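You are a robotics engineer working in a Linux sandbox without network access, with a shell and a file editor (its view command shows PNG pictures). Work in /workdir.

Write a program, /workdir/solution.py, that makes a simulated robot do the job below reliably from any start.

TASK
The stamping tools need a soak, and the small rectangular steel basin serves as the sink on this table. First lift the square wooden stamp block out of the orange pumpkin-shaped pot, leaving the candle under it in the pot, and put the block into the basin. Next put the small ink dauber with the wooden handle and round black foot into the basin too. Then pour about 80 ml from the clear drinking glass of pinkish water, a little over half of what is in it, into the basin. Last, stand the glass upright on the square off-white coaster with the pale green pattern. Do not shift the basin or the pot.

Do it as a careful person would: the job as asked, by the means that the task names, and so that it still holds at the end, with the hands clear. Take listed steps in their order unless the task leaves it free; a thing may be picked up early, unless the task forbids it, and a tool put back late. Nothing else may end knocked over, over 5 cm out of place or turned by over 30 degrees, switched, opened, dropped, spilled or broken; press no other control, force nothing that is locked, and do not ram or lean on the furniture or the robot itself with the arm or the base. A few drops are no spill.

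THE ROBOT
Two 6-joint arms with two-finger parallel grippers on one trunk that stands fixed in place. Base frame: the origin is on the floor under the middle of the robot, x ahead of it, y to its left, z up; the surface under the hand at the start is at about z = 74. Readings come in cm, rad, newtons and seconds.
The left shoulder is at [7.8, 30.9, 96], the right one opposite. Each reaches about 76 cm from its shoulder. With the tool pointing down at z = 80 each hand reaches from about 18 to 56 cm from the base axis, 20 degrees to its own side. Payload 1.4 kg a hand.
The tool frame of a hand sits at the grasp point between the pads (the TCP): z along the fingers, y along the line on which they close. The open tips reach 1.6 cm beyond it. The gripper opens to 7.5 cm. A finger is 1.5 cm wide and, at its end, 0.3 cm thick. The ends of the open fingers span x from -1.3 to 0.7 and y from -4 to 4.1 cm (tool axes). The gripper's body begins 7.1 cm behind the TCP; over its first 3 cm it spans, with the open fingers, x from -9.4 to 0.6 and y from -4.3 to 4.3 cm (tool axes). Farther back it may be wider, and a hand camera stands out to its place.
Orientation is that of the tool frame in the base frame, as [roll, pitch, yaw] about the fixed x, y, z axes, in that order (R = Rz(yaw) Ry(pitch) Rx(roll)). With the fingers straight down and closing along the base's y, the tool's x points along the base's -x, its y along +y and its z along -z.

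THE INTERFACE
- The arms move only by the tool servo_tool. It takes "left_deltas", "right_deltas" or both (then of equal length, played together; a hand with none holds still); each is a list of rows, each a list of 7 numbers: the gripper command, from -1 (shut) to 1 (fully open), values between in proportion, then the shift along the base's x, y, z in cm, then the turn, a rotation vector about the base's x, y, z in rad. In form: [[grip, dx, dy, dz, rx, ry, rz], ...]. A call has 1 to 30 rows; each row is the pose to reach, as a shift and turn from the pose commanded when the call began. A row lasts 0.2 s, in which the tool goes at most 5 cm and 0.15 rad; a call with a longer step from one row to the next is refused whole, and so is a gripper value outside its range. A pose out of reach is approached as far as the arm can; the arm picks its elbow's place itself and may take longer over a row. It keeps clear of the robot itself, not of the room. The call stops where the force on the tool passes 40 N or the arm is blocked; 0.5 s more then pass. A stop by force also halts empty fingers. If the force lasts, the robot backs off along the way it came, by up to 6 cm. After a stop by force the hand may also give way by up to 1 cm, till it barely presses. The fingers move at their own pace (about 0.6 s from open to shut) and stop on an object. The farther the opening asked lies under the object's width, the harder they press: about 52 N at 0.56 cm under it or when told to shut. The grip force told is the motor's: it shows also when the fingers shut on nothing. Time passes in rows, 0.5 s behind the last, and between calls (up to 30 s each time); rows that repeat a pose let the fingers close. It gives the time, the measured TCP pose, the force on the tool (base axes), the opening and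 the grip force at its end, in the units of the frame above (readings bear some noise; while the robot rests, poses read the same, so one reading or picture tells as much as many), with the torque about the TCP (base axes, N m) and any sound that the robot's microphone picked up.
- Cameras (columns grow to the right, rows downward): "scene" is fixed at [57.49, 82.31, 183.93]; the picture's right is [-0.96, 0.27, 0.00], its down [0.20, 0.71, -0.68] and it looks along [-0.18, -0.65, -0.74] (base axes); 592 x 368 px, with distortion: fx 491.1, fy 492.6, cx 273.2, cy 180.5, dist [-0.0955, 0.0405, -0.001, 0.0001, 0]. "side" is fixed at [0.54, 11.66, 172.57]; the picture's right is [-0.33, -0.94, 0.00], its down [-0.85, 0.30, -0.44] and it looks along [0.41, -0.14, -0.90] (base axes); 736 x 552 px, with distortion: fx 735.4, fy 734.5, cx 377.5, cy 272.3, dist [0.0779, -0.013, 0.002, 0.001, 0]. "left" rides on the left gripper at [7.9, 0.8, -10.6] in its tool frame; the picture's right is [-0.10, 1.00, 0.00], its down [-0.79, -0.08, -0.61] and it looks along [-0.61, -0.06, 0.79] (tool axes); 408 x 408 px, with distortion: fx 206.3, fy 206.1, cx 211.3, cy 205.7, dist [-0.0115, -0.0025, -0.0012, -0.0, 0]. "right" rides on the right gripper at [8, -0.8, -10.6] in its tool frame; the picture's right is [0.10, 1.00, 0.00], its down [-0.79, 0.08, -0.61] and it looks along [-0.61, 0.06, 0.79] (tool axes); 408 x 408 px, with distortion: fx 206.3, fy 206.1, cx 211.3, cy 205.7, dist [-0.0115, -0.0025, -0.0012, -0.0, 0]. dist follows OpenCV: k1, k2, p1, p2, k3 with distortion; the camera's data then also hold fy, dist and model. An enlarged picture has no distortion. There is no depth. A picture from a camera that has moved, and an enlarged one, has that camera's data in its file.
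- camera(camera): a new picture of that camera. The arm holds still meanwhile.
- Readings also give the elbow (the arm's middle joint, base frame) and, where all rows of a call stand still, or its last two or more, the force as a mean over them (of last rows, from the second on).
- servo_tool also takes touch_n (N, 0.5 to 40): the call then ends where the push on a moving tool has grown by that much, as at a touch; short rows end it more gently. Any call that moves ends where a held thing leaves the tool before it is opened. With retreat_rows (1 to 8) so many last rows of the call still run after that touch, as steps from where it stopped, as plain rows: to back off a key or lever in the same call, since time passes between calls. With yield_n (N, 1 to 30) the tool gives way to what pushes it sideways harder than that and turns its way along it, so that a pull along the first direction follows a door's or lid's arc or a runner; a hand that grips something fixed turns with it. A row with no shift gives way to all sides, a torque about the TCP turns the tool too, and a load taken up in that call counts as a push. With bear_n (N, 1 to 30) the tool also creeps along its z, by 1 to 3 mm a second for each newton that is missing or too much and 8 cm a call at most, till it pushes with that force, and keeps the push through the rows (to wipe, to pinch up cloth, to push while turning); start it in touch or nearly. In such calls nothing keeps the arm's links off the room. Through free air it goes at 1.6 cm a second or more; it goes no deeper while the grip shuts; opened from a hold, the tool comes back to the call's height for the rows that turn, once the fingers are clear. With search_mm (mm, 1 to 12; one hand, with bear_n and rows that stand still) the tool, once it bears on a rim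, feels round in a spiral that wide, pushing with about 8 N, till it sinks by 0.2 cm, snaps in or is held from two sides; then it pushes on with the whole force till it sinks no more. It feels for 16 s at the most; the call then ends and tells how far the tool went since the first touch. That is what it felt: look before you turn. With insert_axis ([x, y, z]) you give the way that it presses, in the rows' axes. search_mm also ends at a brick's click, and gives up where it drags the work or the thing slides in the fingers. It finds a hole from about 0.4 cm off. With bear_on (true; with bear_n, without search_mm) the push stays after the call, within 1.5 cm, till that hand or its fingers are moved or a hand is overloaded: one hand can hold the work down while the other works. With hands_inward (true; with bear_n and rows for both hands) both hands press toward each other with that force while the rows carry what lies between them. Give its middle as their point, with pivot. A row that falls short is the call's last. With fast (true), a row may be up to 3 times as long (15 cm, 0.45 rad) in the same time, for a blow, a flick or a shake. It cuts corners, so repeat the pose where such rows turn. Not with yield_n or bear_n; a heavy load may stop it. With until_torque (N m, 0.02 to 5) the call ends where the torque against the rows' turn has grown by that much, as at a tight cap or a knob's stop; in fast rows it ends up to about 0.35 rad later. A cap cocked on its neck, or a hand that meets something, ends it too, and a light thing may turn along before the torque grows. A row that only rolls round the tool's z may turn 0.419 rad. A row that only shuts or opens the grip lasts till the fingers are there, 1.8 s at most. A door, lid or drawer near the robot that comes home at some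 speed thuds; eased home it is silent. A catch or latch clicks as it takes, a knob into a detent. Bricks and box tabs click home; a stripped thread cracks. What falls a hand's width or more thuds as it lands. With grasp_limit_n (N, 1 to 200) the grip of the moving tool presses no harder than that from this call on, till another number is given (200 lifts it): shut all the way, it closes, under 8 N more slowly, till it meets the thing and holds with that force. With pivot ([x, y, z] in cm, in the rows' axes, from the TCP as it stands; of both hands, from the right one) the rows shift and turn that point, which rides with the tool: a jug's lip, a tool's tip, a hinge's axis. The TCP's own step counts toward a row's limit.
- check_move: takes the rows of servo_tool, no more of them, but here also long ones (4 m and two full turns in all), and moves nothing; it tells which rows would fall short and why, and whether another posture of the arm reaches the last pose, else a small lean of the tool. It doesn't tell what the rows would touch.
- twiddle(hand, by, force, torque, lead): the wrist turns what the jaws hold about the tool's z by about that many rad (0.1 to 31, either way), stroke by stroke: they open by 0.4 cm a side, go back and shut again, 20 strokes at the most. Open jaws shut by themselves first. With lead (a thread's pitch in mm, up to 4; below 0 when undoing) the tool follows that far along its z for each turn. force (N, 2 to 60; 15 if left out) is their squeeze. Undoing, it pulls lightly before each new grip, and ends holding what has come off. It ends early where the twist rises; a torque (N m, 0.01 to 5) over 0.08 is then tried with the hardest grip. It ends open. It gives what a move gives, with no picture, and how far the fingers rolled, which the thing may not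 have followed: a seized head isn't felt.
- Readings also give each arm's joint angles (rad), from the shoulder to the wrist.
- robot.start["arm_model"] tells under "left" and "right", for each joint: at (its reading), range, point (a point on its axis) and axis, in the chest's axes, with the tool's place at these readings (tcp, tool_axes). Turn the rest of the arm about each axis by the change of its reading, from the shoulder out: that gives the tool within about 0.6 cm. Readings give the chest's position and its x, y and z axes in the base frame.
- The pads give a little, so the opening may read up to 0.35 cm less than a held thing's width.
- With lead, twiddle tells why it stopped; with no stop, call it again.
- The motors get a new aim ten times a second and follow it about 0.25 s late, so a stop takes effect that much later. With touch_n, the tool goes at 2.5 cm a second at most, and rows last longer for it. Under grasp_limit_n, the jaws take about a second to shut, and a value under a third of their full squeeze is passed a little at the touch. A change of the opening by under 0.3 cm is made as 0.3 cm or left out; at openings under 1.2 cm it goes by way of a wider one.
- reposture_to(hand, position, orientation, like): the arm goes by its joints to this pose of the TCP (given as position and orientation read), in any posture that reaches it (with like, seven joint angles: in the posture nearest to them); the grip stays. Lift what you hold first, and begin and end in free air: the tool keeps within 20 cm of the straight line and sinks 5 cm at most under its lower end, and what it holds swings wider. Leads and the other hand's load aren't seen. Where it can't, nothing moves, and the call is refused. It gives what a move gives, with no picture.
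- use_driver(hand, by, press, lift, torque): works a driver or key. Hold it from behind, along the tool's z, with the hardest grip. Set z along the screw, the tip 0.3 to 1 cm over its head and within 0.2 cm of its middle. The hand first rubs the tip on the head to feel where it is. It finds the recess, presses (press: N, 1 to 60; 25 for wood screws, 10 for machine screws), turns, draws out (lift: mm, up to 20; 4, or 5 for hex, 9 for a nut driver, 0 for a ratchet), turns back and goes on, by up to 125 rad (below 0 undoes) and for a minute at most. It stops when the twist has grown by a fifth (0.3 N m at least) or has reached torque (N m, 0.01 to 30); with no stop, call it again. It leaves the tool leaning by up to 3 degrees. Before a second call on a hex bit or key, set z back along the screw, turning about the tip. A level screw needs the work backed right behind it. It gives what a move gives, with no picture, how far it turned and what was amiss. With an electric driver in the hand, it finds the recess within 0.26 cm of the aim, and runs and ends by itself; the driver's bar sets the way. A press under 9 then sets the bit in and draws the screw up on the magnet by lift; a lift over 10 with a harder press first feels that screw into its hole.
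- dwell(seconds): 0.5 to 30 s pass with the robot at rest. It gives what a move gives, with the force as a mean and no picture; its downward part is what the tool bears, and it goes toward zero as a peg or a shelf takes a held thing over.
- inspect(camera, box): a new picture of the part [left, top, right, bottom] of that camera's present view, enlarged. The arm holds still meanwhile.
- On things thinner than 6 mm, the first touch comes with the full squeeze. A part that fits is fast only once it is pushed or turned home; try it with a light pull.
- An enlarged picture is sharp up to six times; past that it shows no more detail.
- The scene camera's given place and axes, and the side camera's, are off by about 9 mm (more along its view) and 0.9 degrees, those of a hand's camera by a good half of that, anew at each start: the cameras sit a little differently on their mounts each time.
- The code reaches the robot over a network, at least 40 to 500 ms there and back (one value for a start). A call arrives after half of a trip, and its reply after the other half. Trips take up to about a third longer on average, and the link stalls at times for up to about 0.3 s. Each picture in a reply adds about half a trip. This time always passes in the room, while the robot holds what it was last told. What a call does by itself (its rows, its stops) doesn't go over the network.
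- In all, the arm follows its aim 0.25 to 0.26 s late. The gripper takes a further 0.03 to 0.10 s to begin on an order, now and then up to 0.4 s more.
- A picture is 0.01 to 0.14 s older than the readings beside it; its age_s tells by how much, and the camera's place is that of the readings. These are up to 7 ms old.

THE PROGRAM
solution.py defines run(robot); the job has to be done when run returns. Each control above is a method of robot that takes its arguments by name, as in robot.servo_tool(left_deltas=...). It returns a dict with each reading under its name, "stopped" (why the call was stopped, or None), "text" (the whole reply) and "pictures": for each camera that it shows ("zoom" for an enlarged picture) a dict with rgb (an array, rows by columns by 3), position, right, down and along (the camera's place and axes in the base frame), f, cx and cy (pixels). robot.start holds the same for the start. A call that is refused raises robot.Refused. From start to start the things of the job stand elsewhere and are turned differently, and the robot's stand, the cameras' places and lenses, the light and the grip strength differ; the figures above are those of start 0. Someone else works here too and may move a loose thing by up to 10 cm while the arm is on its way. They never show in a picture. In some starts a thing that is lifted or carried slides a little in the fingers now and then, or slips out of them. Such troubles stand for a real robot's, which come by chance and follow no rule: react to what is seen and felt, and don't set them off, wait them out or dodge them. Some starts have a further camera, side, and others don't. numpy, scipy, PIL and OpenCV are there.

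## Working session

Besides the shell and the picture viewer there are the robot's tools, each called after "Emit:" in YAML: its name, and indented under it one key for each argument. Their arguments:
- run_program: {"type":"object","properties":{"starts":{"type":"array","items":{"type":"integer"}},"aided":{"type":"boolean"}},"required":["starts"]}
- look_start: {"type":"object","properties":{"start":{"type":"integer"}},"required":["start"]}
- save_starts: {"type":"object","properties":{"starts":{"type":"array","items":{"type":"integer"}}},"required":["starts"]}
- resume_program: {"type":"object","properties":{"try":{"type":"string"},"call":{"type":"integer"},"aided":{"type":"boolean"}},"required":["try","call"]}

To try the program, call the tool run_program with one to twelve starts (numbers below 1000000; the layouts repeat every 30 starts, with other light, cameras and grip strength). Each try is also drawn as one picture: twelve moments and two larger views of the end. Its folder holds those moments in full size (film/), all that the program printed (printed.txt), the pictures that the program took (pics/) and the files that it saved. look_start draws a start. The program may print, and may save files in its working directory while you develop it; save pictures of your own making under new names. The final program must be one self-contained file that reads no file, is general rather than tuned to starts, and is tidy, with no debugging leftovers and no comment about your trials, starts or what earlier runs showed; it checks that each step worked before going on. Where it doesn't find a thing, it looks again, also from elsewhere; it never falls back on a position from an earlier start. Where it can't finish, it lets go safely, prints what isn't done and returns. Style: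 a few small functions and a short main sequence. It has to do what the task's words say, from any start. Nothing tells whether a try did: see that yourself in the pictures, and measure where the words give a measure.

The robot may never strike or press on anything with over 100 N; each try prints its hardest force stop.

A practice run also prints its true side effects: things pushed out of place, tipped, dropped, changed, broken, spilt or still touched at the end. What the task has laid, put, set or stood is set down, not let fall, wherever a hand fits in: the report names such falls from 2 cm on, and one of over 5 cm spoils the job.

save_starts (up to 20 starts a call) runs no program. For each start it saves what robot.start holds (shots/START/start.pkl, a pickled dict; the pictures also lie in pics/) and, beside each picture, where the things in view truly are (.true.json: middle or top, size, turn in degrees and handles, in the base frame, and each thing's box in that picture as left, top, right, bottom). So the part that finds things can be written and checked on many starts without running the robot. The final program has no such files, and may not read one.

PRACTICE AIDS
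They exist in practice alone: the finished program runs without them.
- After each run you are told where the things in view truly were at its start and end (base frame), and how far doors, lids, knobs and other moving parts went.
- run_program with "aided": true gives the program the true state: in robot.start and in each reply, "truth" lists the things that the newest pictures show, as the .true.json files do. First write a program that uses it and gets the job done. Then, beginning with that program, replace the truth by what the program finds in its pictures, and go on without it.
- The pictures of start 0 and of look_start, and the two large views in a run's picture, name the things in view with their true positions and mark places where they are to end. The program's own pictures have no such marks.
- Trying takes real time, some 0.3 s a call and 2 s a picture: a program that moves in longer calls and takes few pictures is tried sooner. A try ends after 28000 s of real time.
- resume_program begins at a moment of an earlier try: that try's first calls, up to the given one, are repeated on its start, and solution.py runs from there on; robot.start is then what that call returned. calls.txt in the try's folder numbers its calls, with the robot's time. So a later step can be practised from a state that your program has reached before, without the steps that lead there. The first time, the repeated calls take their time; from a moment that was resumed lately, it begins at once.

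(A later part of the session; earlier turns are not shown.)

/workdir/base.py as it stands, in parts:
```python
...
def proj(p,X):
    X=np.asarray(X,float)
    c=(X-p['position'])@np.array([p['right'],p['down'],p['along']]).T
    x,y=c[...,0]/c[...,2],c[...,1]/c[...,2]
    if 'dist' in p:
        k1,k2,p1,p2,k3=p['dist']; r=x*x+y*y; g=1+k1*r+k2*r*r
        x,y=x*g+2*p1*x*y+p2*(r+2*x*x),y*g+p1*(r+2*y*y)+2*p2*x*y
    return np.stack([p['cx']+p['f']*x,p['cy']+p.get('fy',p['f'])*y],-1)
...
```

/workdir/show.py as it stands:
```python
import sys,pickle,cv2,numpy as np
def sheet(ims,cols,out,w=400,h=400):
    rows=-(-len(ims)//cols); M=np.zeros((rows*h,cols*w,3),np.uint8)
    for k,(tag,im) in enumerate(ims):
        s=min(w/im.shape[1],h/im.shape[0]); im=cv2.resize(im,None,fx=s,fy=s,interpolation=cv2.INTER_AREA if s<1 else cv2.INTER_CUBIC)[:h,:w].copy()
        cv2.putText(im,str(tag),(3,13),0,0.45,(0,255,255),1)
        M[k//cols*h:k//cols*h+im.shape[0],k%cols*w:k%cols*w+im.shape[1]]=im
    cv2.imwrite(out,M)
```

View /workdir/v/a.png

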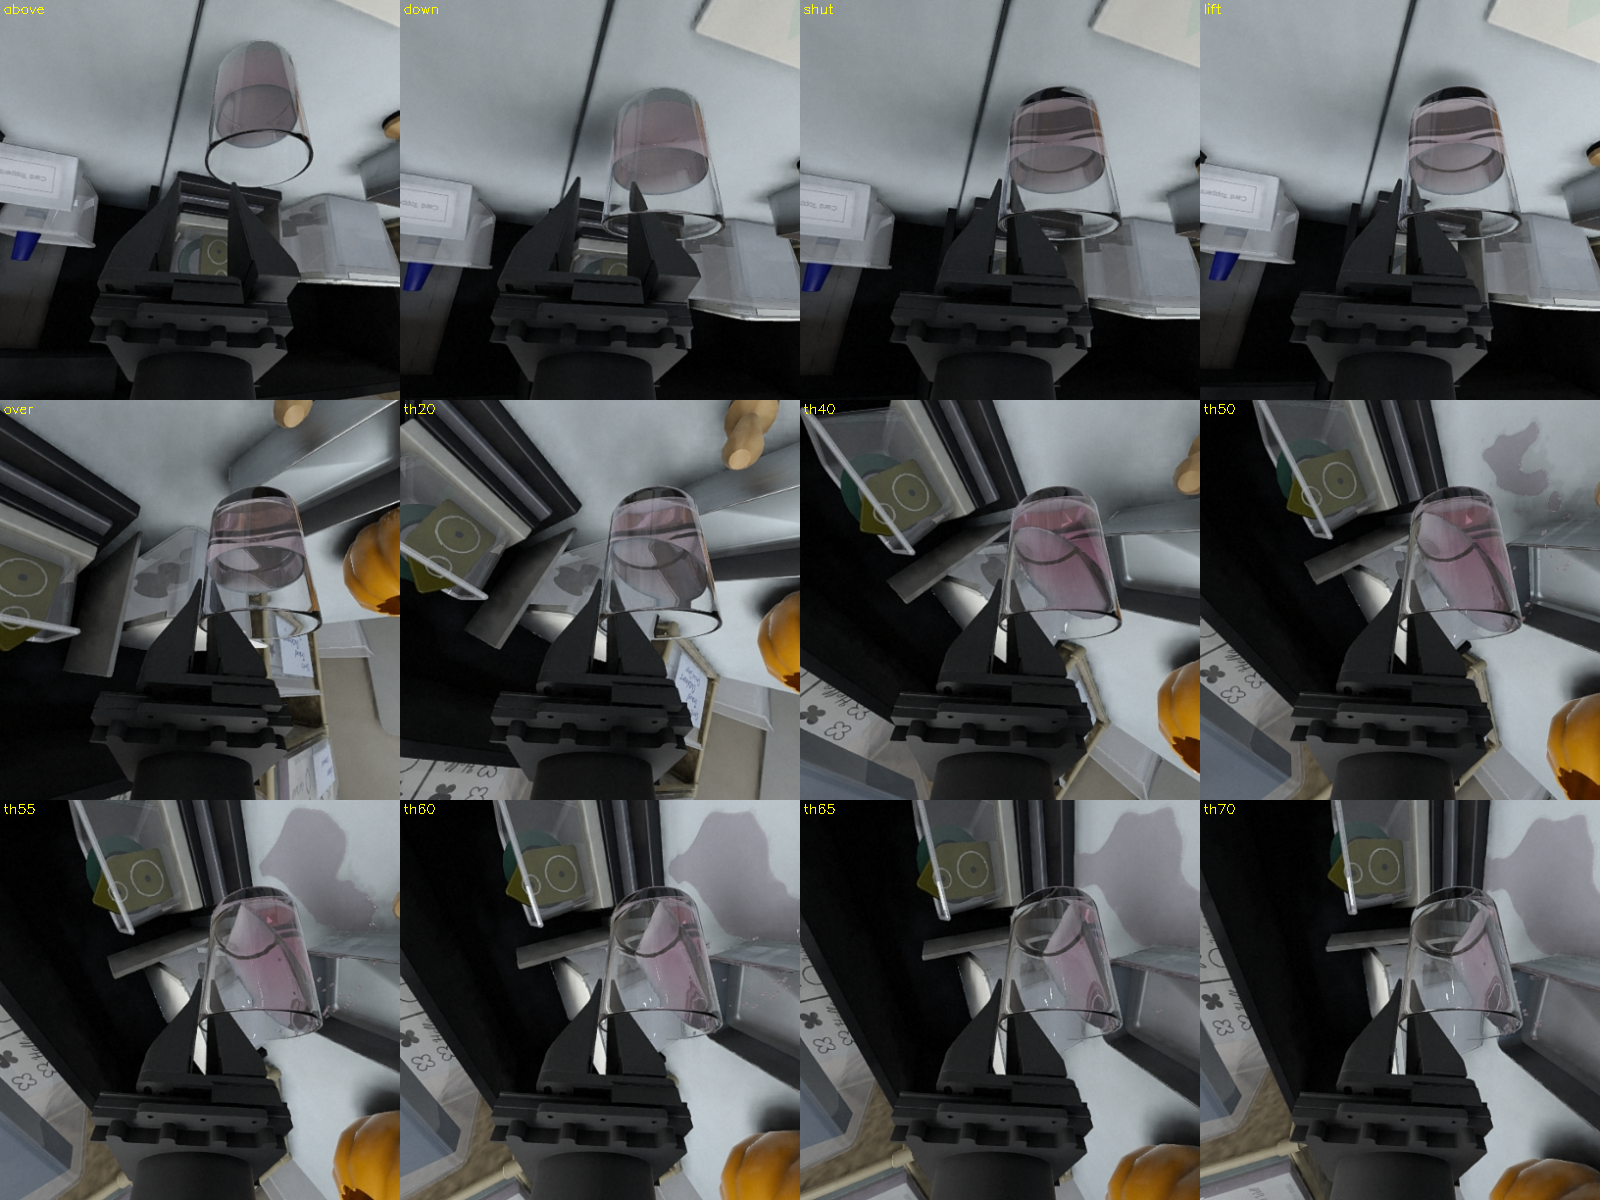

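View /workdir/v/b.png

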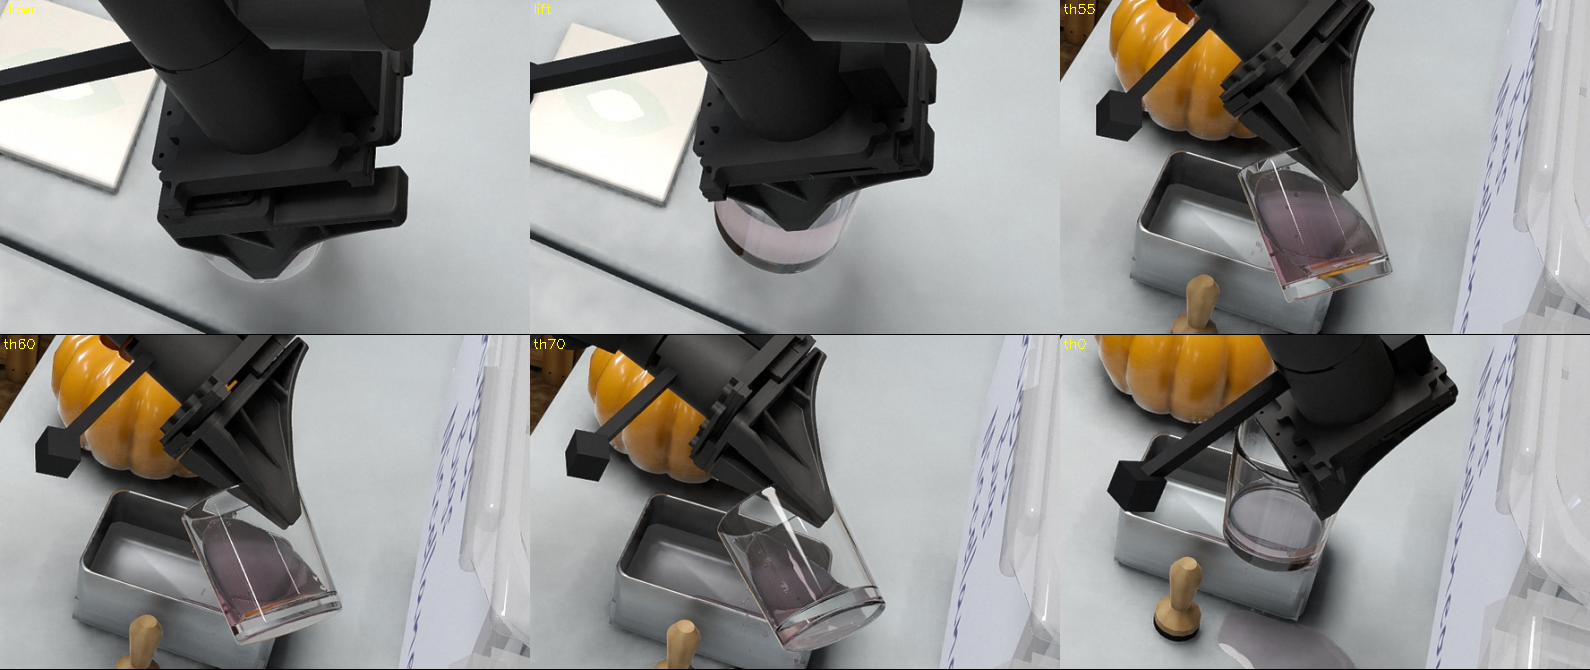

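```bash
cd /workdir; python3 - <<'E'
import pickle,json,glob
from show import *
A={}
for f in glob.glob('shots/*/pics/*.true.json'):
    if int(f.split('/')[1])%30 not in (0,1,4,9,10,11,14,15,20,21,22,23,28): continue
    for t in json.load(open(f))['things']: A[(t['name'],tuple(t['centre']))]=t
T,log=pickle.load(open('runs/006_start1/log.pkl','rb'))
for l in log:
    for t in l[4].values(): A[(t['name'],tuple(t['centre']))]=t
T,log2=pickle.load(open('runs/005_start1/log.pkl','rb'))
for l in log2:
    for t in l[3]['truth']: A[(t['name'],tuple(t['centre']))]=t
for k in sorted(A):
    t=A[k]
    if t['name'] not in ('dye cup','cleaner tank','ink dauber','coaster blank') and 'size' in t and t['centre'][2]>73: print(t['name'],t['centre'],t['size'],t['yaw'])
L={(l[0],l[1]):l[2]['rgb'][...,::-1] for l in log}
sheet([('55',L['th55','scene'][60:373,150:480]),('70',L['th70','scene'][60:373,150:480]),('50r',L['th50','right'][0:260,170:408]),('0r',L['th0','right'][40:280,140:380])],2,'v/a.png',640,600)
E
```

```text
embossing folders bin [78.8, -1.2, 119.8] [29.8, 38.5, 19.0] -90.0
embossing folders bin [79.8, -0.6, 119.8] [29.8, 38.5, 19.0] -90.0
flower rubber stamp [42.0, 20.0, 82.7] [4.0, 4.0, 2.4] 0.0
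folder wallet [63.8, -1.2, 116.7] [22.5, 3.0, 12.0] -90.0
folder wallet [64.7, -0.8, 116.7] [22.5, 3.0, 12.0] -90.0
magnetic platform [82.5, -19.0, 75.1] [21.5, 24.5, 2.2] -90.0
masking tape roll [88.3, -18.7, 88.3] [12.3, 12.3, 2.4] -90.0
note block [67.8, 7.0, 81.1] [13.5, 1.2, 13.5] -90.0
pillar candle [42.0, 20.0, 78.0] [5.6, 5.6, 7.0] 0.0
pumpkin bowl [42.0, 20.0, 79.8] [18.4, 17.5, 11.6] 0.0
ribbon box [80.8, 6.5, 82.2] [18.5, 30.5, 16.5] -90.0
ribbon box lid [80.8, 6.5, 90.1] [20.7, 32.7, 1.6] -90.0
ribbon spool [73.0, 6.5, 76.0] [8.4, 8.4, 3.2] -90.0
ribbon spool [81.5, 6.5, 75.2] [7.2, 7.2, 1.6] -90.0
rubber mat [86.5, -19.0, 78.4] [17.0, 20.0, 2.0] -91.0
spacer plate [85.0, -19.0, 76.8] [18.0, 22.0, 1.2] -89.0
stamp set [64.8, -40.2, 119.1] [12.5, 2.4, 16.8] -90.0
stamp set [64.8, -27.4, 119.1] [12.5, 2.4, 16.8] -90.0
stamp set [74.7, 40.9, 85.9] [15.0, 2.0, 19.0] -90.0
stamping platform [53.0, -66.2, 74.7] [22.0, 35.0, 1.4] -90.0
tape runner [83.5, -17.0, 88.8] [8.0, 2.4, 13.2] -90.0
tape tub [86.5, -19.0, 87.3] [17.0, 20.0, 11.0] -90.0
topper packet [74.9, -53.5, 78.2] [15.0, 4.6, 8.5] -90.0
```

View /workdir/v/a.png

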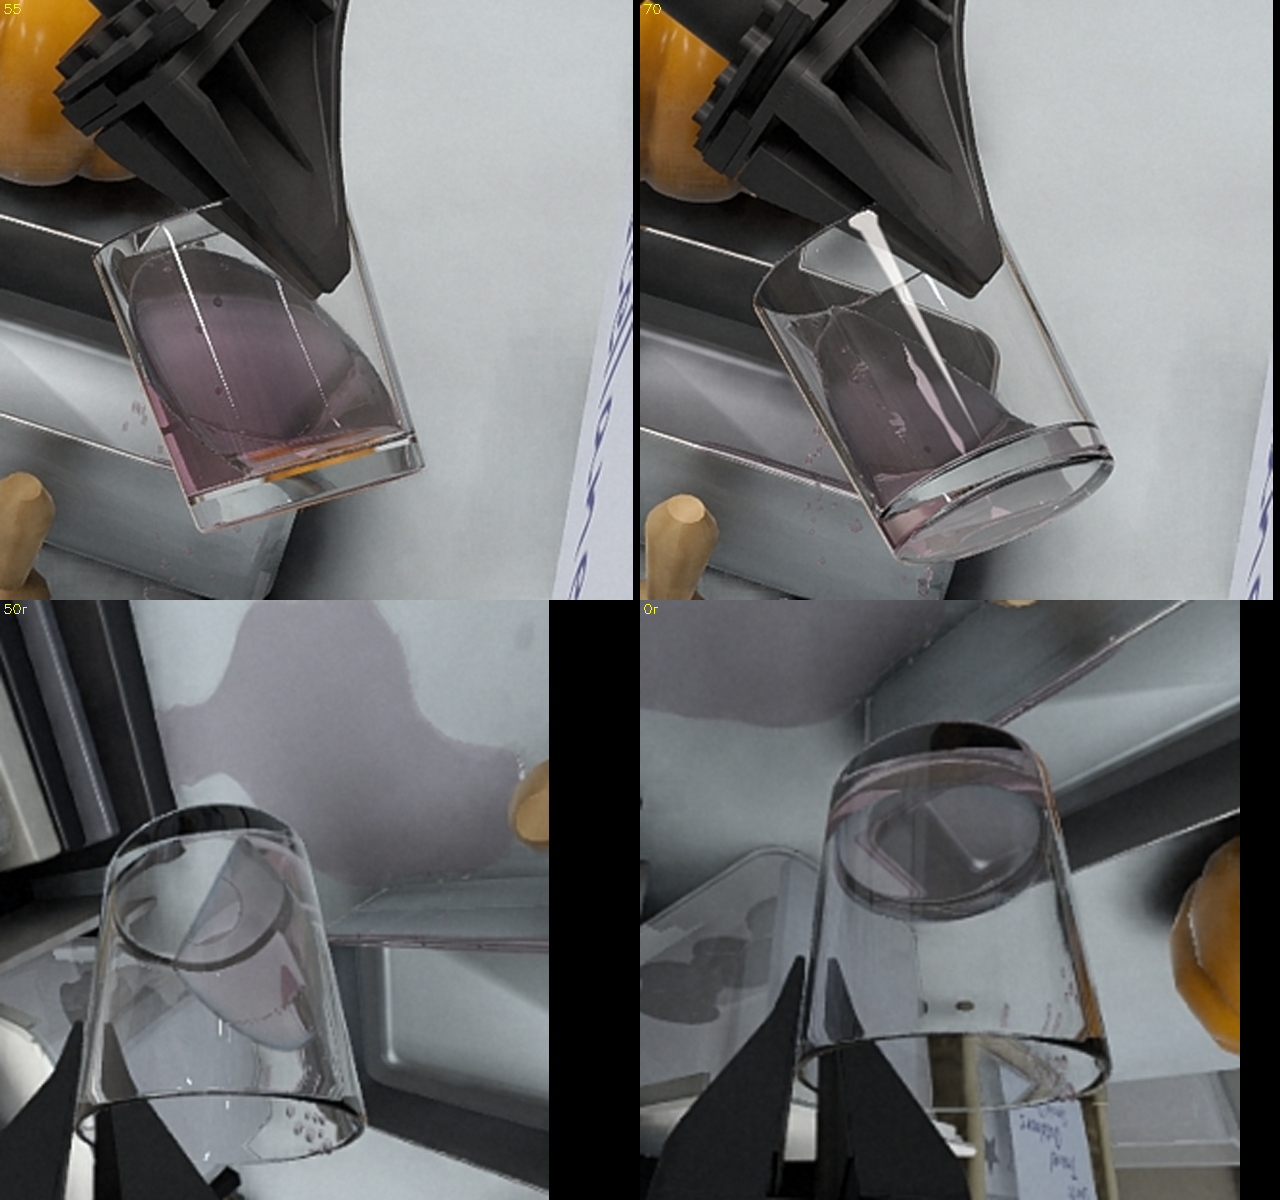

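```bash
cd /workdir; python3 - <<'E'
from show import *
sheet([(s,cv2.imread(f'shots/{s}/pics/000_right.png')[40:300]) for s in range(2,22)],5,'v/a.png',326,208)
import pickle
for s in range(0,40,3):
    p=pickle.load(open(f'shots/{s}/start.pkl','rb'))['pictures']['right']; print(s,p['f'],p['cx'],p['cy'],p['dist'][:2],p['rgb'].shape,end=' | ')
E
```

```text
0 206.3 211.3 205.7 [-0.0115 -0.0025] (408, 408, 3) | 3 206.3 211.3 205.7 [-0.0115 -0.0025] (408, 408, 3) | 6 206.3 211.3 205.7 [-0.0115 -0.0025] (408, 408, 3) | 9 206.3 211.3 205.7 [-0.0115 -0.0025] (408, 408, 3) | 12 206.3 211.3 205.7 [-0.0115 -0.0025] (408, 408, 3) | 15 206.3 211.3 205.7 [-0.0115 -0.0025] (408, 408, 3) | 18 206.3 211.3 205.7 [-0.0115 -0.0025] (408, 408, 3) | 21 206.3 211.3 205.7 [-0.0115 -0.0025] (408, 408, 3) | 24 206.3 211.3 205.7 [-0.0115 -0.0025] (408, 408, 3) | 27 206.3 211.3 205.7 [-0.0115 -0.0025] (408, 408, 3) | 30 206.3 211.3 205.7 [-0.0115 -0.0025] (408, 408, 3) | 33 206.3 211.3 205.7 [-0.0115 -0.0025] (408, 408, 3) | 36 206.3 211.3 205.7 [-0.0115 -0.0025] (408, 408, 3) | 39 206.3 211.3 205.7 [-0.0115 -0.0025] (408, 408, 3) | 
```

View /workdir/v/a.png

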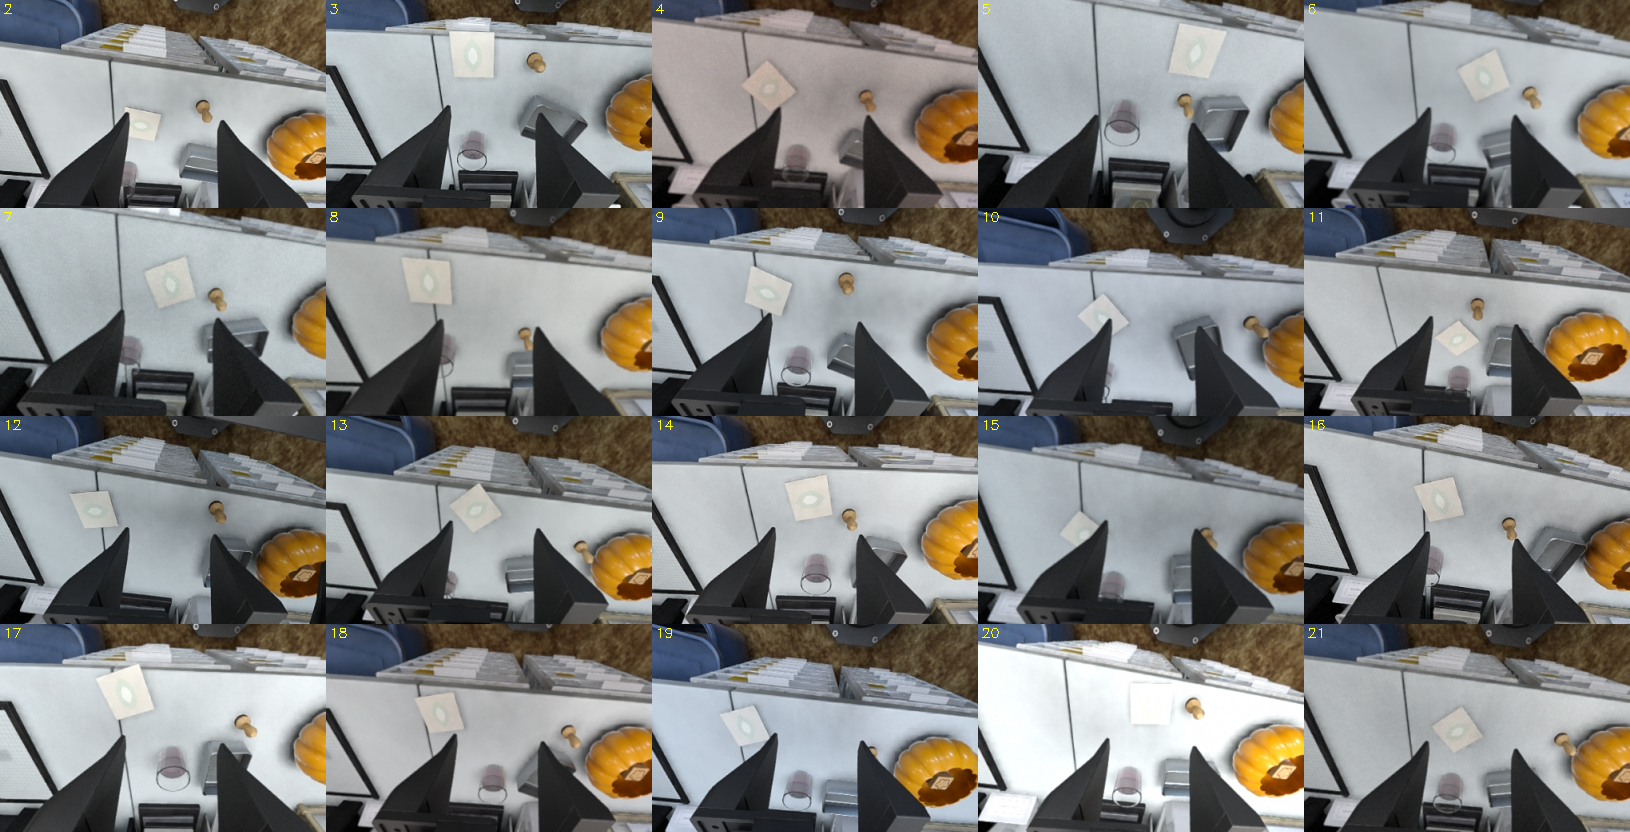

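```bash
cd /workdir; cat > a3.py <<'E'
from base import *
import json
from show import sheet
def load(f):
    p=json.load(open(f+'.json')); p={k:(np.array(v) if isinstance(v,list) else v) for k,v in p.items()}; p['rgb']=cv2.imread(f+'.png')[...,::-1]; return p
def rect(p,o,ex,ey,half,n=520):
    g=np.linspace(-half,half,n); X=np.array(o)+g[None,:,None]*np.array(ex)-g[:,None,None]*np.array(ey)
    uv=proj(p,X).astype(np.float32); im=cv2.remap(np.ascontiguousarray(p['rgb'][...,::-1]),uv[...,0],uv[...,1],cv2.INTER_CUBIC)
    for a in range(-int(half),int(half)+1):
        for b in range(-int(half),int(half)+1):
            cv2.circle(im,(int((a+half)/2/half*(n-1)),int((b+half)/2/half*(n-1))),1 if a%5 or b%5 else 3,(0,0,255),-1)
    return im
if __name__=='__main__':
    D='runs/003_start11/pics/'
    x,y,z=np.eye(3)
    c,s=np.cos(np.radians(178)),np.sin(np.radians(178))
    d=np.array([35.2,-8.6,0])-[40.05,-59.03,0]; d/=np.linalg.norm(d)
    g=np.array([61.7,-11.8,0])-[40.05,-59.03,0]; g/=np.linalg.norm(g)
    sheet([('basin',rect(load(D+'009_zoom'),[48.4,1.4,80],[c,s,0],[-s,c,0],10)),('pot',rect(load(D+'008_zoom'),[42,20,85.5],x,y,10)),('block',rect(load(D+'008_zoom'),[42,20,83.9],x,y,5)),
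     ('glass',rect(load(D+'006_zoom'),[61.7,-11.8,83.1],x,y,6)),('dauber',rect(load(D+'002_zoom'),[35.2,-8.6,78],np.cross(d,z),z,6)),('glass',rect(load(D+'001_zoom'),[61.7,-11.8,79],np.cross(g,z),z,10))],3,'v/a.png',520,520)
E
python3 a3.py
```

```text
(no output)
```

View /workdir/v/a.png

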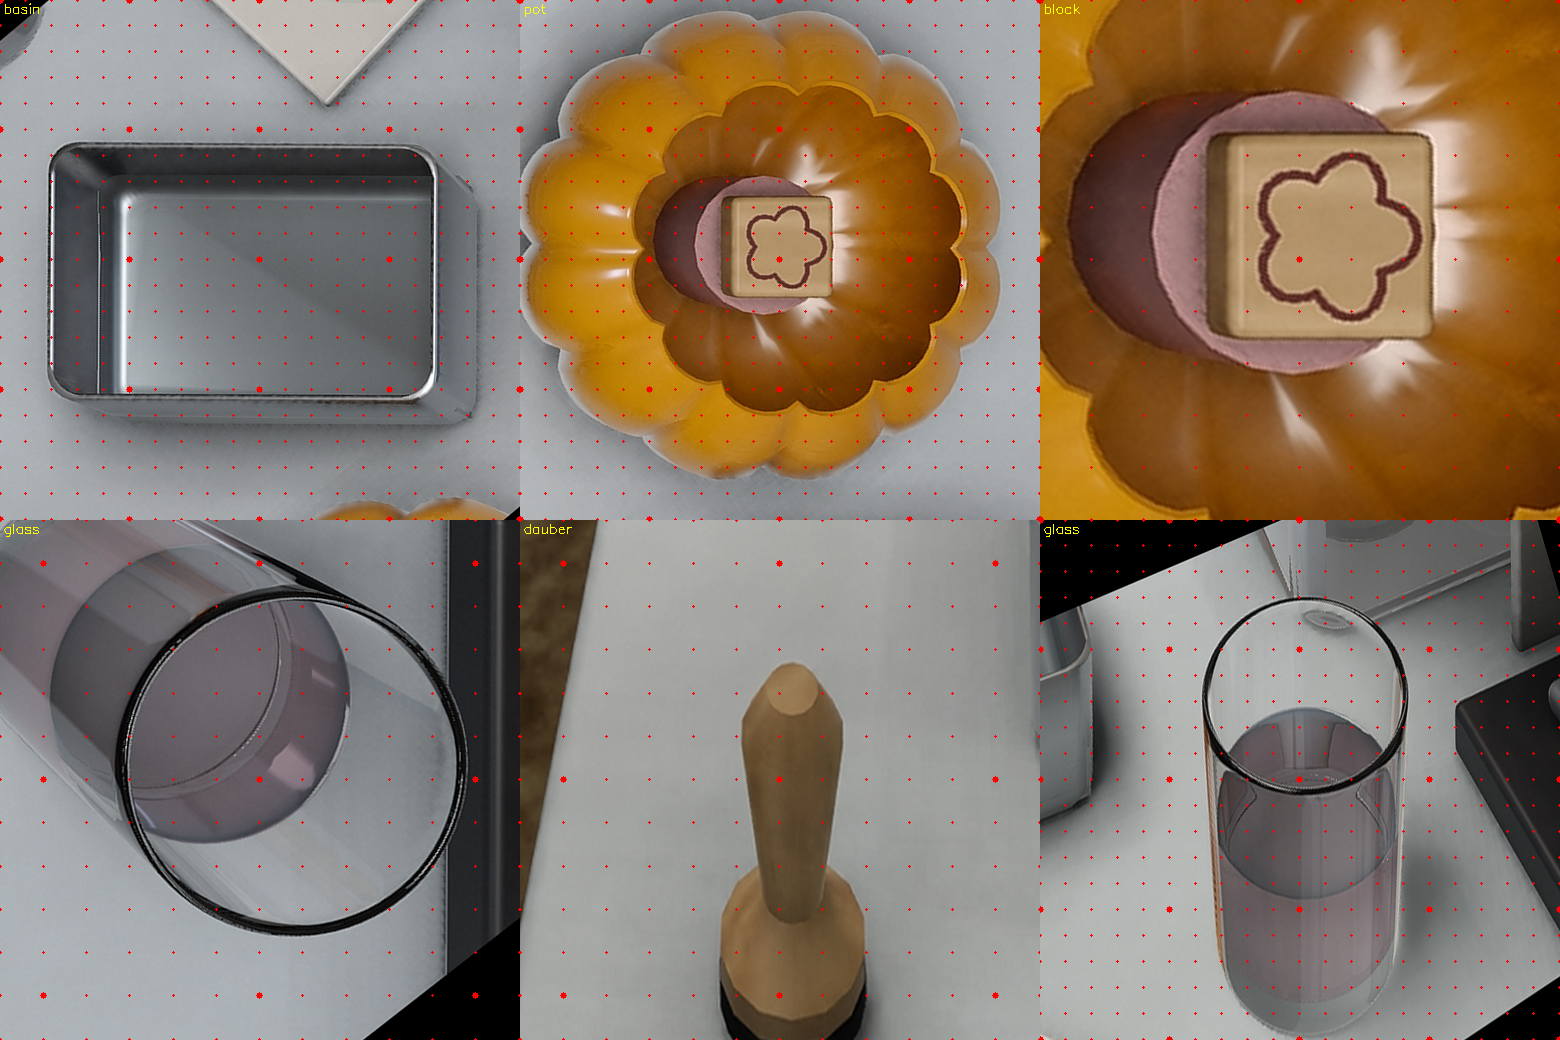

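```bash
mkdir -p /workdir/src; cd /workdir; cat > src/10_geometry.py <<'E'
import cv2
import numpy as np
from scipy import ndimage
from scipy.spatial.transform import Rotation

TABLE = 74.0
UP = np.array([0.0, 0.0, 1.0])
RNG = np.random.default_rng(0)


class Trouble(Exception):
    """A step that could not be done."""


# ---------------------------------------------------------------- poses
# A pose is a 4 x 4 matrix (cm); all of these also work on stacks of poses.

def xyz(x, y, z):
    return np.stack(np.broadcast_arrays(x, y, z), -1).astype(float)


def pose(at=(0, 0, 0), turn=(0, 0, 0)):
    at, turn = np.broadcast_arrays(np.asarray(at, float), np.asarray(turn, float))
    out = np.zeros(at.shape[:-1] + (4, 4))
    out[..., :3, :3] = Rotation.from_rotvec(turn.reshape(-1, 3).copy()).as_matrix().reshape(at.shape + (3,))
    out[..., :3, 3], out[..., 3, 3] = at, 1
    return out


def yawed(at, degrees):
    return pose(at, xyz(0, 0, np.radians(degrees)))


def tool_pose(at, heading, pitch):
    """Fingers down, raised by pitch towards heading (degrees), closing along a level line."""
    return yawed(at, heading) @ pose(turn=xyz(0, np.pi - np.radians(pitch), 0))


def spot(frame):
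    return frame[..., :3, 3]


def yaw_of(frame):
    return np.degrees(np.arctan2(frame[..., 1, 0], frame[..., 0, 0]))


def tilt_of(frame):
    return np.degrees(np.arccos(np.clip(frame[..., 2, 2], -1, 1)))


def turn_between(a, b):
    return Rotation.from_matrix(b[:3, :3] @ a[:3, :3].T).as_rotvec()


def carried(frame, points):
    return points @ np.swapaxes(frame[..., :3, :3], -1, -2) + frame[..., None, :3, 3]


def inverse(frame):
    return np.linalg.inv(frame)


def choices(*axes):
    """Every combination of the values, one array for each axis."""
    return [grid.ravel() for grid in np.meshgrid(*axes, indexing="ij")]


def arc(radius, z, start=0, end=350, count=36):
    angle = np.radians(np.linspace(start, end, count))
    return xyz(radius * np.cos(angle), radius * np.sin(angle), z)


def line(a, b, count=8):
    return np.linspace(a, b, count, dtype=float)


def sides(half_x, half_y, corner, z, count=10):
    """The four straight sides of a rounded rectangle, anticlockwise."""
    x, y = half_x - corner, half_y - corner
    return [line((half_x, -y, z), (half_x, y, z), count), line((x, half_y, z), (-x, half_y, z), count),
            line((-half_x, y, z), (-half_x, -y, z), count), line((-x, -half_y, z), (x, -half_y, z), count)]

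E
cat > src/20_vision.py <<'E'

# ---------------------------------------------------------------- seeing
# A thing is found by laying its outline over a picture and scoring the contrast along it. Each test
# gets the log colours just inside, on and just outside the outline.

def soft(value, scale):
    return value / (np.abs(value) + scale)


def warmth(colour):
    return colour[..., 0] - colour[..., 2]


def any_edge(inside, on, outside):
    return soft(np.abs(inside - on).mean(-1) + np.abs(outside - on).mean(-1), 0.2)


def dark_line(inside, on, outside):
    return soft(np.maximum(np.minimum(inside, outside) - on, -0.03).mean(-1), 0.15)


def dark_inside(inside, on, outside):
    return soft((outside - inside).mean(-1), 0.5)


def wood_inside(inside, on, outside):
    return soft(warmth(inside) - warmth(outside), 0.3)


def cream_inside(inside, on, outside):
    return soft(warmth(inside) - warmth(outside), 0.04) * (np.abs(inside - outside).max(-1) < 0.45)


def basin_rim():
    corners = [arc(1.2, 6, 90 * k + 15, 90 * k + 75, 3) + (6.2 * x, 3.65 * y, 0)
               for k, (x, y) in enumerate([(1, 1), (-1, 1), (-1, -1), (1, -1)])]
    return sides(7.4, 4.85, 1.4, 6, 14) + corners


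def dauber_outline():
    """As seen from along its own x axis."""
    right = [line((0, 0.86, 3.6), (0, 1.15, 5.9)), line((0, 1.05, 6.2), (0, 0.62, 6.9), 3)]
    left = [curve[::-1] * (1, -1, 1) for curve in right]
    wood = [arc(0.55, 7, 130, 230, 4), arc(1.65, 1.25, 85, 130, 5), arc(1.65, 1.25, 230, 275, 5)]
    return ([(curve, wood_inside) for curve in right + left + wood]
            + [(arc(1.7, 0.65, -65, 65, 9), any_edge), (arc(1.7, 0, -65, 65, 9), dark_inside)])


def finger_outline(width):
    right = [line((0.7, width / 2 + 0.75, -1.2), (0.7, width / 2 + 0.25, 1.4)),
             line((-0.9, width / 2, 1.4), (-3.6, width / 2, -1.2))]
    return right + [curve[::-1] * (1, -1, 1) for curve in right]


OUTLINES = {
    "block": [(curve, any_edge) for curve in sides(1.95, 1.95, 0.3, 2.4)],
    "dauber": dauber_outline(),
    "basin": [(curve, any_edge) for curve in basin_rim()],
    "glass": [(arc(3.85, 9.1, 0, 354, 60), dark_line)],
    "coaster": [(curve, cream_inside) for curve in sides(4.72, 4.72, 0.4, 0.5)],
}
SYMMETRY = {"block": 90, "basin": 180, "coaster": 90}


class View:
    """One picture with its camera."""

    def __init__(self, picture):
        self.lens = np.array([[picture["f"], 0, picture["cx"]],
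                              [0, picture.get("fy", picture["f"]), picture["cy"]], [0, 0, 1]])
        self.rgb = np.ascontiguousarray(picture["rgb"])
        if picture.get("dist") is not None:
            self.rgb = cv2.undistort(self.rgb, self.lens, np.asarray(picture["dist"], float))
        self.camera = pose(picture["position"])
        self.camera[:3, :3] = np.column_stack([picture["right"], picture["down"], picture["along"]])
        self.free = np.ones(self.rgb.shape[:2], np.float32)
        self.blurred = {}

    def pixels(self, points, frame=np.eye(4)):
        seen = carried(inverse(self.camera) @ frame, points) @ self.lens.T
        return (seen[..., :2] / np.maximum(seen[..., 2:], 0.5)).astype(np.float32)

    def scale(self, point):
        """Pixels to the centimetre at that point."""
        return self.lens[0, 0] / np.linalg.norm(point - spot(self.camera))

    def colours(self, pixels, blur):
        blur = round(blur * 4) / 4
        if blur not in self.blurred:
            self.blurred[blur] = np.log(cv2.GaussianBlur(self.rgb.astype(np.float32), (0, 0), blur) + 10)
        return sample(self.blurred[blur], pixels, cv2.BORDER_REPLICATE)

    def score(self, outline, frames, reach):
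        """How well the outline lies on the picture at each of the frames; reach is in pixels."""
        total, shown, count = 0, 0, 0
        for curve, test in outline:
            on = self.pixels(curve, frames)
            along = np.gradient(on, axis=-2)
            out = along[..., ::-1] * np.float32([-1, 1]) * reach / (np.linalg.norm(along, axis=-1, keepdims=True) + 1e-6)
            free = sample(self.free, on, cv2.BORDER_CONSTANT)
            total = total + (free * test(*(self.colours(on + k * out, 0.45 * reach) for k in (-1, 0, 1)))).sum(-1)
            shown, count = shown + free.sum(-1), count + len(curve)
        return total / np.maximum(shown, 0.75 * count)


def sample(image, pixels, border):
    flat = pixels.reshape(-1, pixels.shape[-2], 2)
    parts = [cv2.remap(image, flat[k:k + 30000], None, cv2.INTER_LINEAR, borderMode=border)
             for k in range(0, len(flat), 30000)]
    return np.concatenate(parts).reshape(pixels.shape[:-1] + image.shape[2:])


def refine(view, outline, frame, shift=0.8, tilt=3.0, spin=4.0, rounds=20):
    """Narrows a cloud of poses down to the one that fits best; gives it with its score."""
    middle = np.concatenate([curve for curve, _ in outline]).mean(0)
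    scale = view.scale(carried(frame, middle[None])[0])
    prior = np.array([shift, shift, shift, *np.radians([tilt, tilt, spin])])
    mean, cover = np.zeros(6), np.eye(6)

    def moved(steps):
        return frame @ pose(middle + steps[..., :3], steps[..., 3:]) @ pose(-middle)

    for reach in np.maximum(np.geomspace(0.7 * shift, 0.08, rounds) * scale, 1.5):
        tries = RNG.multivariate_normal(mean, cover, 300)
        scores = view.score(outline, moved(tries * prior), reach) - 0.0015 * (tries ** 2).sum(1)
        best = tries[np.argsort(-scores)[:40]]
        cover = 0.4 * cover + 0.6 * (best - mean).T @ (best - mean) / len(best)
        mean = best.mean(0)
    found = moved(mean * prior)
    return found, float(view.score(outline, found[None], max(1.5, 0.15 * scale))[0])

E
cat > dev.py <<'E'
import glob,json,pickle,sys,time
for f in sorted(glob.glob('/workdir/src/[0-8]*.py')): exec(compile(open(f).read(),f,'exec'))
from show import sheet
np.set_printoptions(precision=2,suppress=True,linewidth=200)
NAMES={'block':'flower rubber stamp','dauber':'ink dauber','basin':'cleaner tank','glass':'dye cup','coaster':'coaster blank','pot':'pumpkin bowl'}
def true_pose(T,n):
    t=T[NAMES[n]]; return yawed([t['centre'][0],t['centre'][1],t['foot_top_z'][0]],t['yaw'])
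def draw(view,outline,frame,im=None,col=(0,0,255),k=1):
    if im is None: im=cv2.resize(view.rgb[...,::-1],None,fx=k,fy=k,interpolation=cv2.INTER_CUBIC).copy()
    for c,_ in outline:
        for u in (view.pixels(c,frame)+0.5)*k-0.5:
            if np.abs(u).max()<5000: cv2.circle(im,(int(u[0]*16),int(u[1]*16)),16,col,-1,cv2.LINE_AA,4)
    return im
def facing(view,at):
    d=spot(view.camera)-at; return yawed(at,np.degrees(np.arctan2(d[...,1],d[...,0])))
def read_pose(o,h):
    F=pose(o[h+'_position']); F[:3,:3]=Rotation.from_euler('xyz',o[h+'_orientation']).as_matrix(); return F
def start_truth(s):
    T={}
    for f in glob.glob(f'/workdir/shots/{s}/pics/*.true.json'):
        for t in json.load(open(f))['things']: T[t['name']]=t
    return T
E
cat > a4.py <<'E'
from dev import *
def world_outline(view,T,names):
    out=[]
    for n in names:
        F=true_pose(T,n)
        if n in('dauber','glass'): F=facing(view,spot(F))
        out+=[(carried(F,c),t) for c,t in OUTLINES[n]]
    return out
def cam_err(view,T,tool,names=('basin','glass','coaster','dauber','block')):
    W=world_outline(view,T,names)
    # coarse: rotation about the camera
    C=pose(spot(view.camera)); best=[]
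    t=RNG.normal(0,np.radians(2.5),(6000,3)); fr=C@pose(RNG.normal(0,0.3,(6000,3)),t)@inverse(C)
    s=view.score(W,fr,4)
    for i in np.argsort(-s)[:4]: best.append(refine(view,W,fr[i],0.7,1.5,1.5,30))
    F,s=max(best,key=lambda b:b[1])
    E=inverse(F)  # true = E @ read
    return W,F,s,spot(E@tool)-spot(tool),np.degrees(turn_between(np.eye(4),E))
if __name__=='__main__':
    T,log=pickle.load(open('runs/005_start1/log.pkl','rb')); ims=[]
    for tag,cam,p,o in log[3:12]+log[-3:]:
        v=View(p); v.free[235:]=0; tool=read_pose(o,cam)
        W,F,s,dp,dr=cam_err(v,T,tool)
        print(tag,round(s,2),'dp',dp,'dr',dr,'tool dp',dp@tool[:3,:3],'dr',dr@tool[:3,:3])
        ims.append((tag,draw(v,W,F)[:240]))
    sheet(ims,4,'v/a.png',408,240)
E
time python3 a4.py
```

```text
Traceback (most recent call last):
  File "/workdir/a4.py", line 23, in <module>
    W,F,s,dp,dr=cam_err(v,T,tool)
                ~~~~~~~^^^^^^^^^^
  File "/workdir/a4.py", line 15, in cam_err
    for i in np.argsort(-s)[:4]: best.append(refine(view,W,fr[i],0.7,1.5,1.5,30))
                                             ~~~~~~^^^^^^^^^^^^^^^^^^^^^^^^^^^^^
  File "/workdir/src/20_vision.py", line 125, in refine
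    scores = view.score(outline, moved(tries * prior), reach) - 0.0015 * (tries ** 2).sum(1)
             ~~~~~~~~~~^^^^^^^^^^^^^^^^^^^^^^^^^^^^^^^^^^^^^^
  File "/workdir/src/20_vision.py", line 101, in score
    total = total + (free * test(*(self.colours(on + k * out, 0.45 * reach) for k in (-1, 0, 1)))).sum(-1)
                            ~~~~^^^^^^^^^^^^^^^^^^^^^^^^^^^^^^^^^^^^^^^^^^^^^^^^^^^^^^^^^^^^^^^^^
  File "/workdir/src/20_vision.py", line 101, in <genexpr>
    total = total + (free * test(*(self.colours(on + k * out, 0.45 * reach) for k in (-1, 0, 1)))).sum(-1)
                                   ~~~~~~~~~~~~^^^^^^^^^^^^^^^^^^^^^^^^^^^^
  File "/workdir/src/20_vision.py", line 91, in colours
    return sample(self.blurred[blur], pixels, cv2.BORDER_REPLICATE)
  File "/workdir/src/20_vision.py", line 108, in sample
    parts = [cv2.remap(image, flat[k:k + 30000], None, cv2.INTER_LINEAR, borderMode=border)
             ~~~~~~~~~^^^^^^^^^^^^^^^^^^^^^^^^^^^^^^^^^^^^^^^^^^^^^^^^^^^^^^^^^^^^^^^^^^^^^
cv2.error: OpenCV(4.12.0) /io/opencv/modules/imgproc/src/imgwarp.cpp:1821: error: (-215:Assertion failed) ((map1.type() == CV_32FC2 || map1.type() == CV_16SC2) && map2.empty()) || (map1.type() == CV_32FC1 && map2.type() == CV_32FC1) in function 'remap'


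real	0m1.191s
user	0m0.923s
sys	0m0.237s
```

View /workdir/v/a.png

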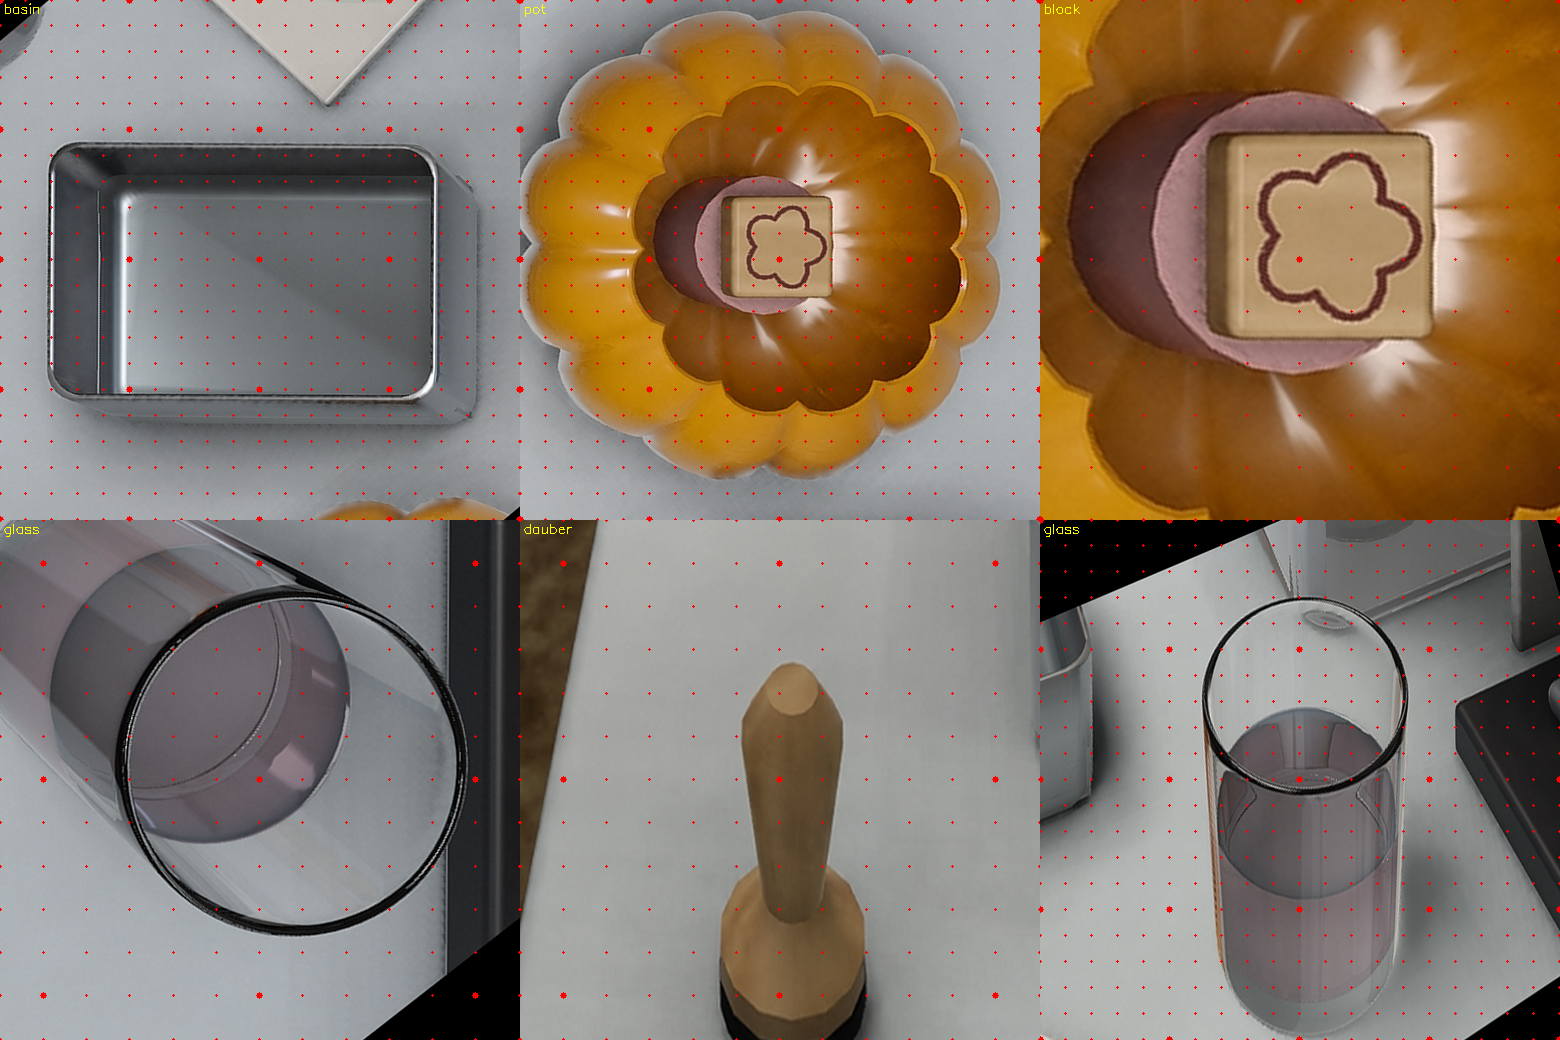

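```bash
cd /workdir; sed -i 's/    flat = pixels.reshape(-1, pixels.shape\[-2\], 2)/    flat = pixels.reshape(-1, pixels.shape[-2], 2).astype(np.float32)/' src/20_vision.py; time python3 a4.py
```

```text
r0 0.63 dp [-0.38 -1.21  0.28] dr [-3.6   2.28  2.66] tool dp [ 0.55 -1.07 -0.5 ] dr [ 1.79  3.15 -3.48]
r1 0.49 dp [-0.26 -0.91  0.44] dr [-1.89  3.08  3.15] tool dp [ 0.4  -0.81 -0.51] dr [ 0.49  3.45 -3.29]
r2 0.62 dp [-0.5  -1.13 -0.17] dr [-2.67  3.11  2.3 ] tool dp [ 0.84 -0.88 -0.29] dr [ 0.08  3.86 -2.68]
r3 0.42 dp [-0.69 -0.43 -0.9 ] dr [-2.52  3.21  2.1 ] tool dp [ 1.16 -0.31  0.11] dr [-0.09  3.59 -2.86]
r4 0.55 dp [-0.84 -1.31 -0.63] dr [-4.48  0.95  1.21] tool dp [ 1.47 -0.71 -0.41] dr [ 1.83  3.06 -3.12]
r5 0.58 dp [-0.58 -1.34  0.06] dr [-4.01  0.88  1.57] tool dp [ 1.21 -0.65 -0.5 ] dr [ 1.81  3.26 -2.32]
r6 0.35 dp [-0.35 -0.84  0.64] dr [-1.03  2.5   3.12] tool dp [ 0.35 -0.84 -0.64] dr [ 1.07  2.5  -3.12]
r7 0.56 dp [ 0.16 -1.28  0.83] dr [-2.2   3.77  2.35] tool dp [ 0.72 -0.94 -0.98] dr [-1.87  4.12 -2.01]
r8 0.54 dp [-0.56 -0.77  0.04] dr [-2.65  3.88  2.78] tool dp [ 0.07 -0.95 -0.08] dr [ 2.27  2.02 -4.54]
l0 0.54 dp [0.02 0.19 0.45] dr [ 1.78 -0.3  -4.84] tool dp [-0.13  0.19 -0.43] dr [-0.03  0.17  5.17]
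l1 0.49 dp [-0.03  0.27  0.28] dr [ 2.32 -0.4  -5.42] tool dp [-0.11  0.27 -0.26] dr [ 0.71 -0.43  5.84]
l2 0.45 dp [0.23 0.29 0.55] dr [ 3.56 -0.9  -3.95] tool dp [-0.39  0.37 -0.39] dr [-0.16  1.02  5.3 ]
real	0m23.861s
user	0m23.752s
sys	0m0.232s
```

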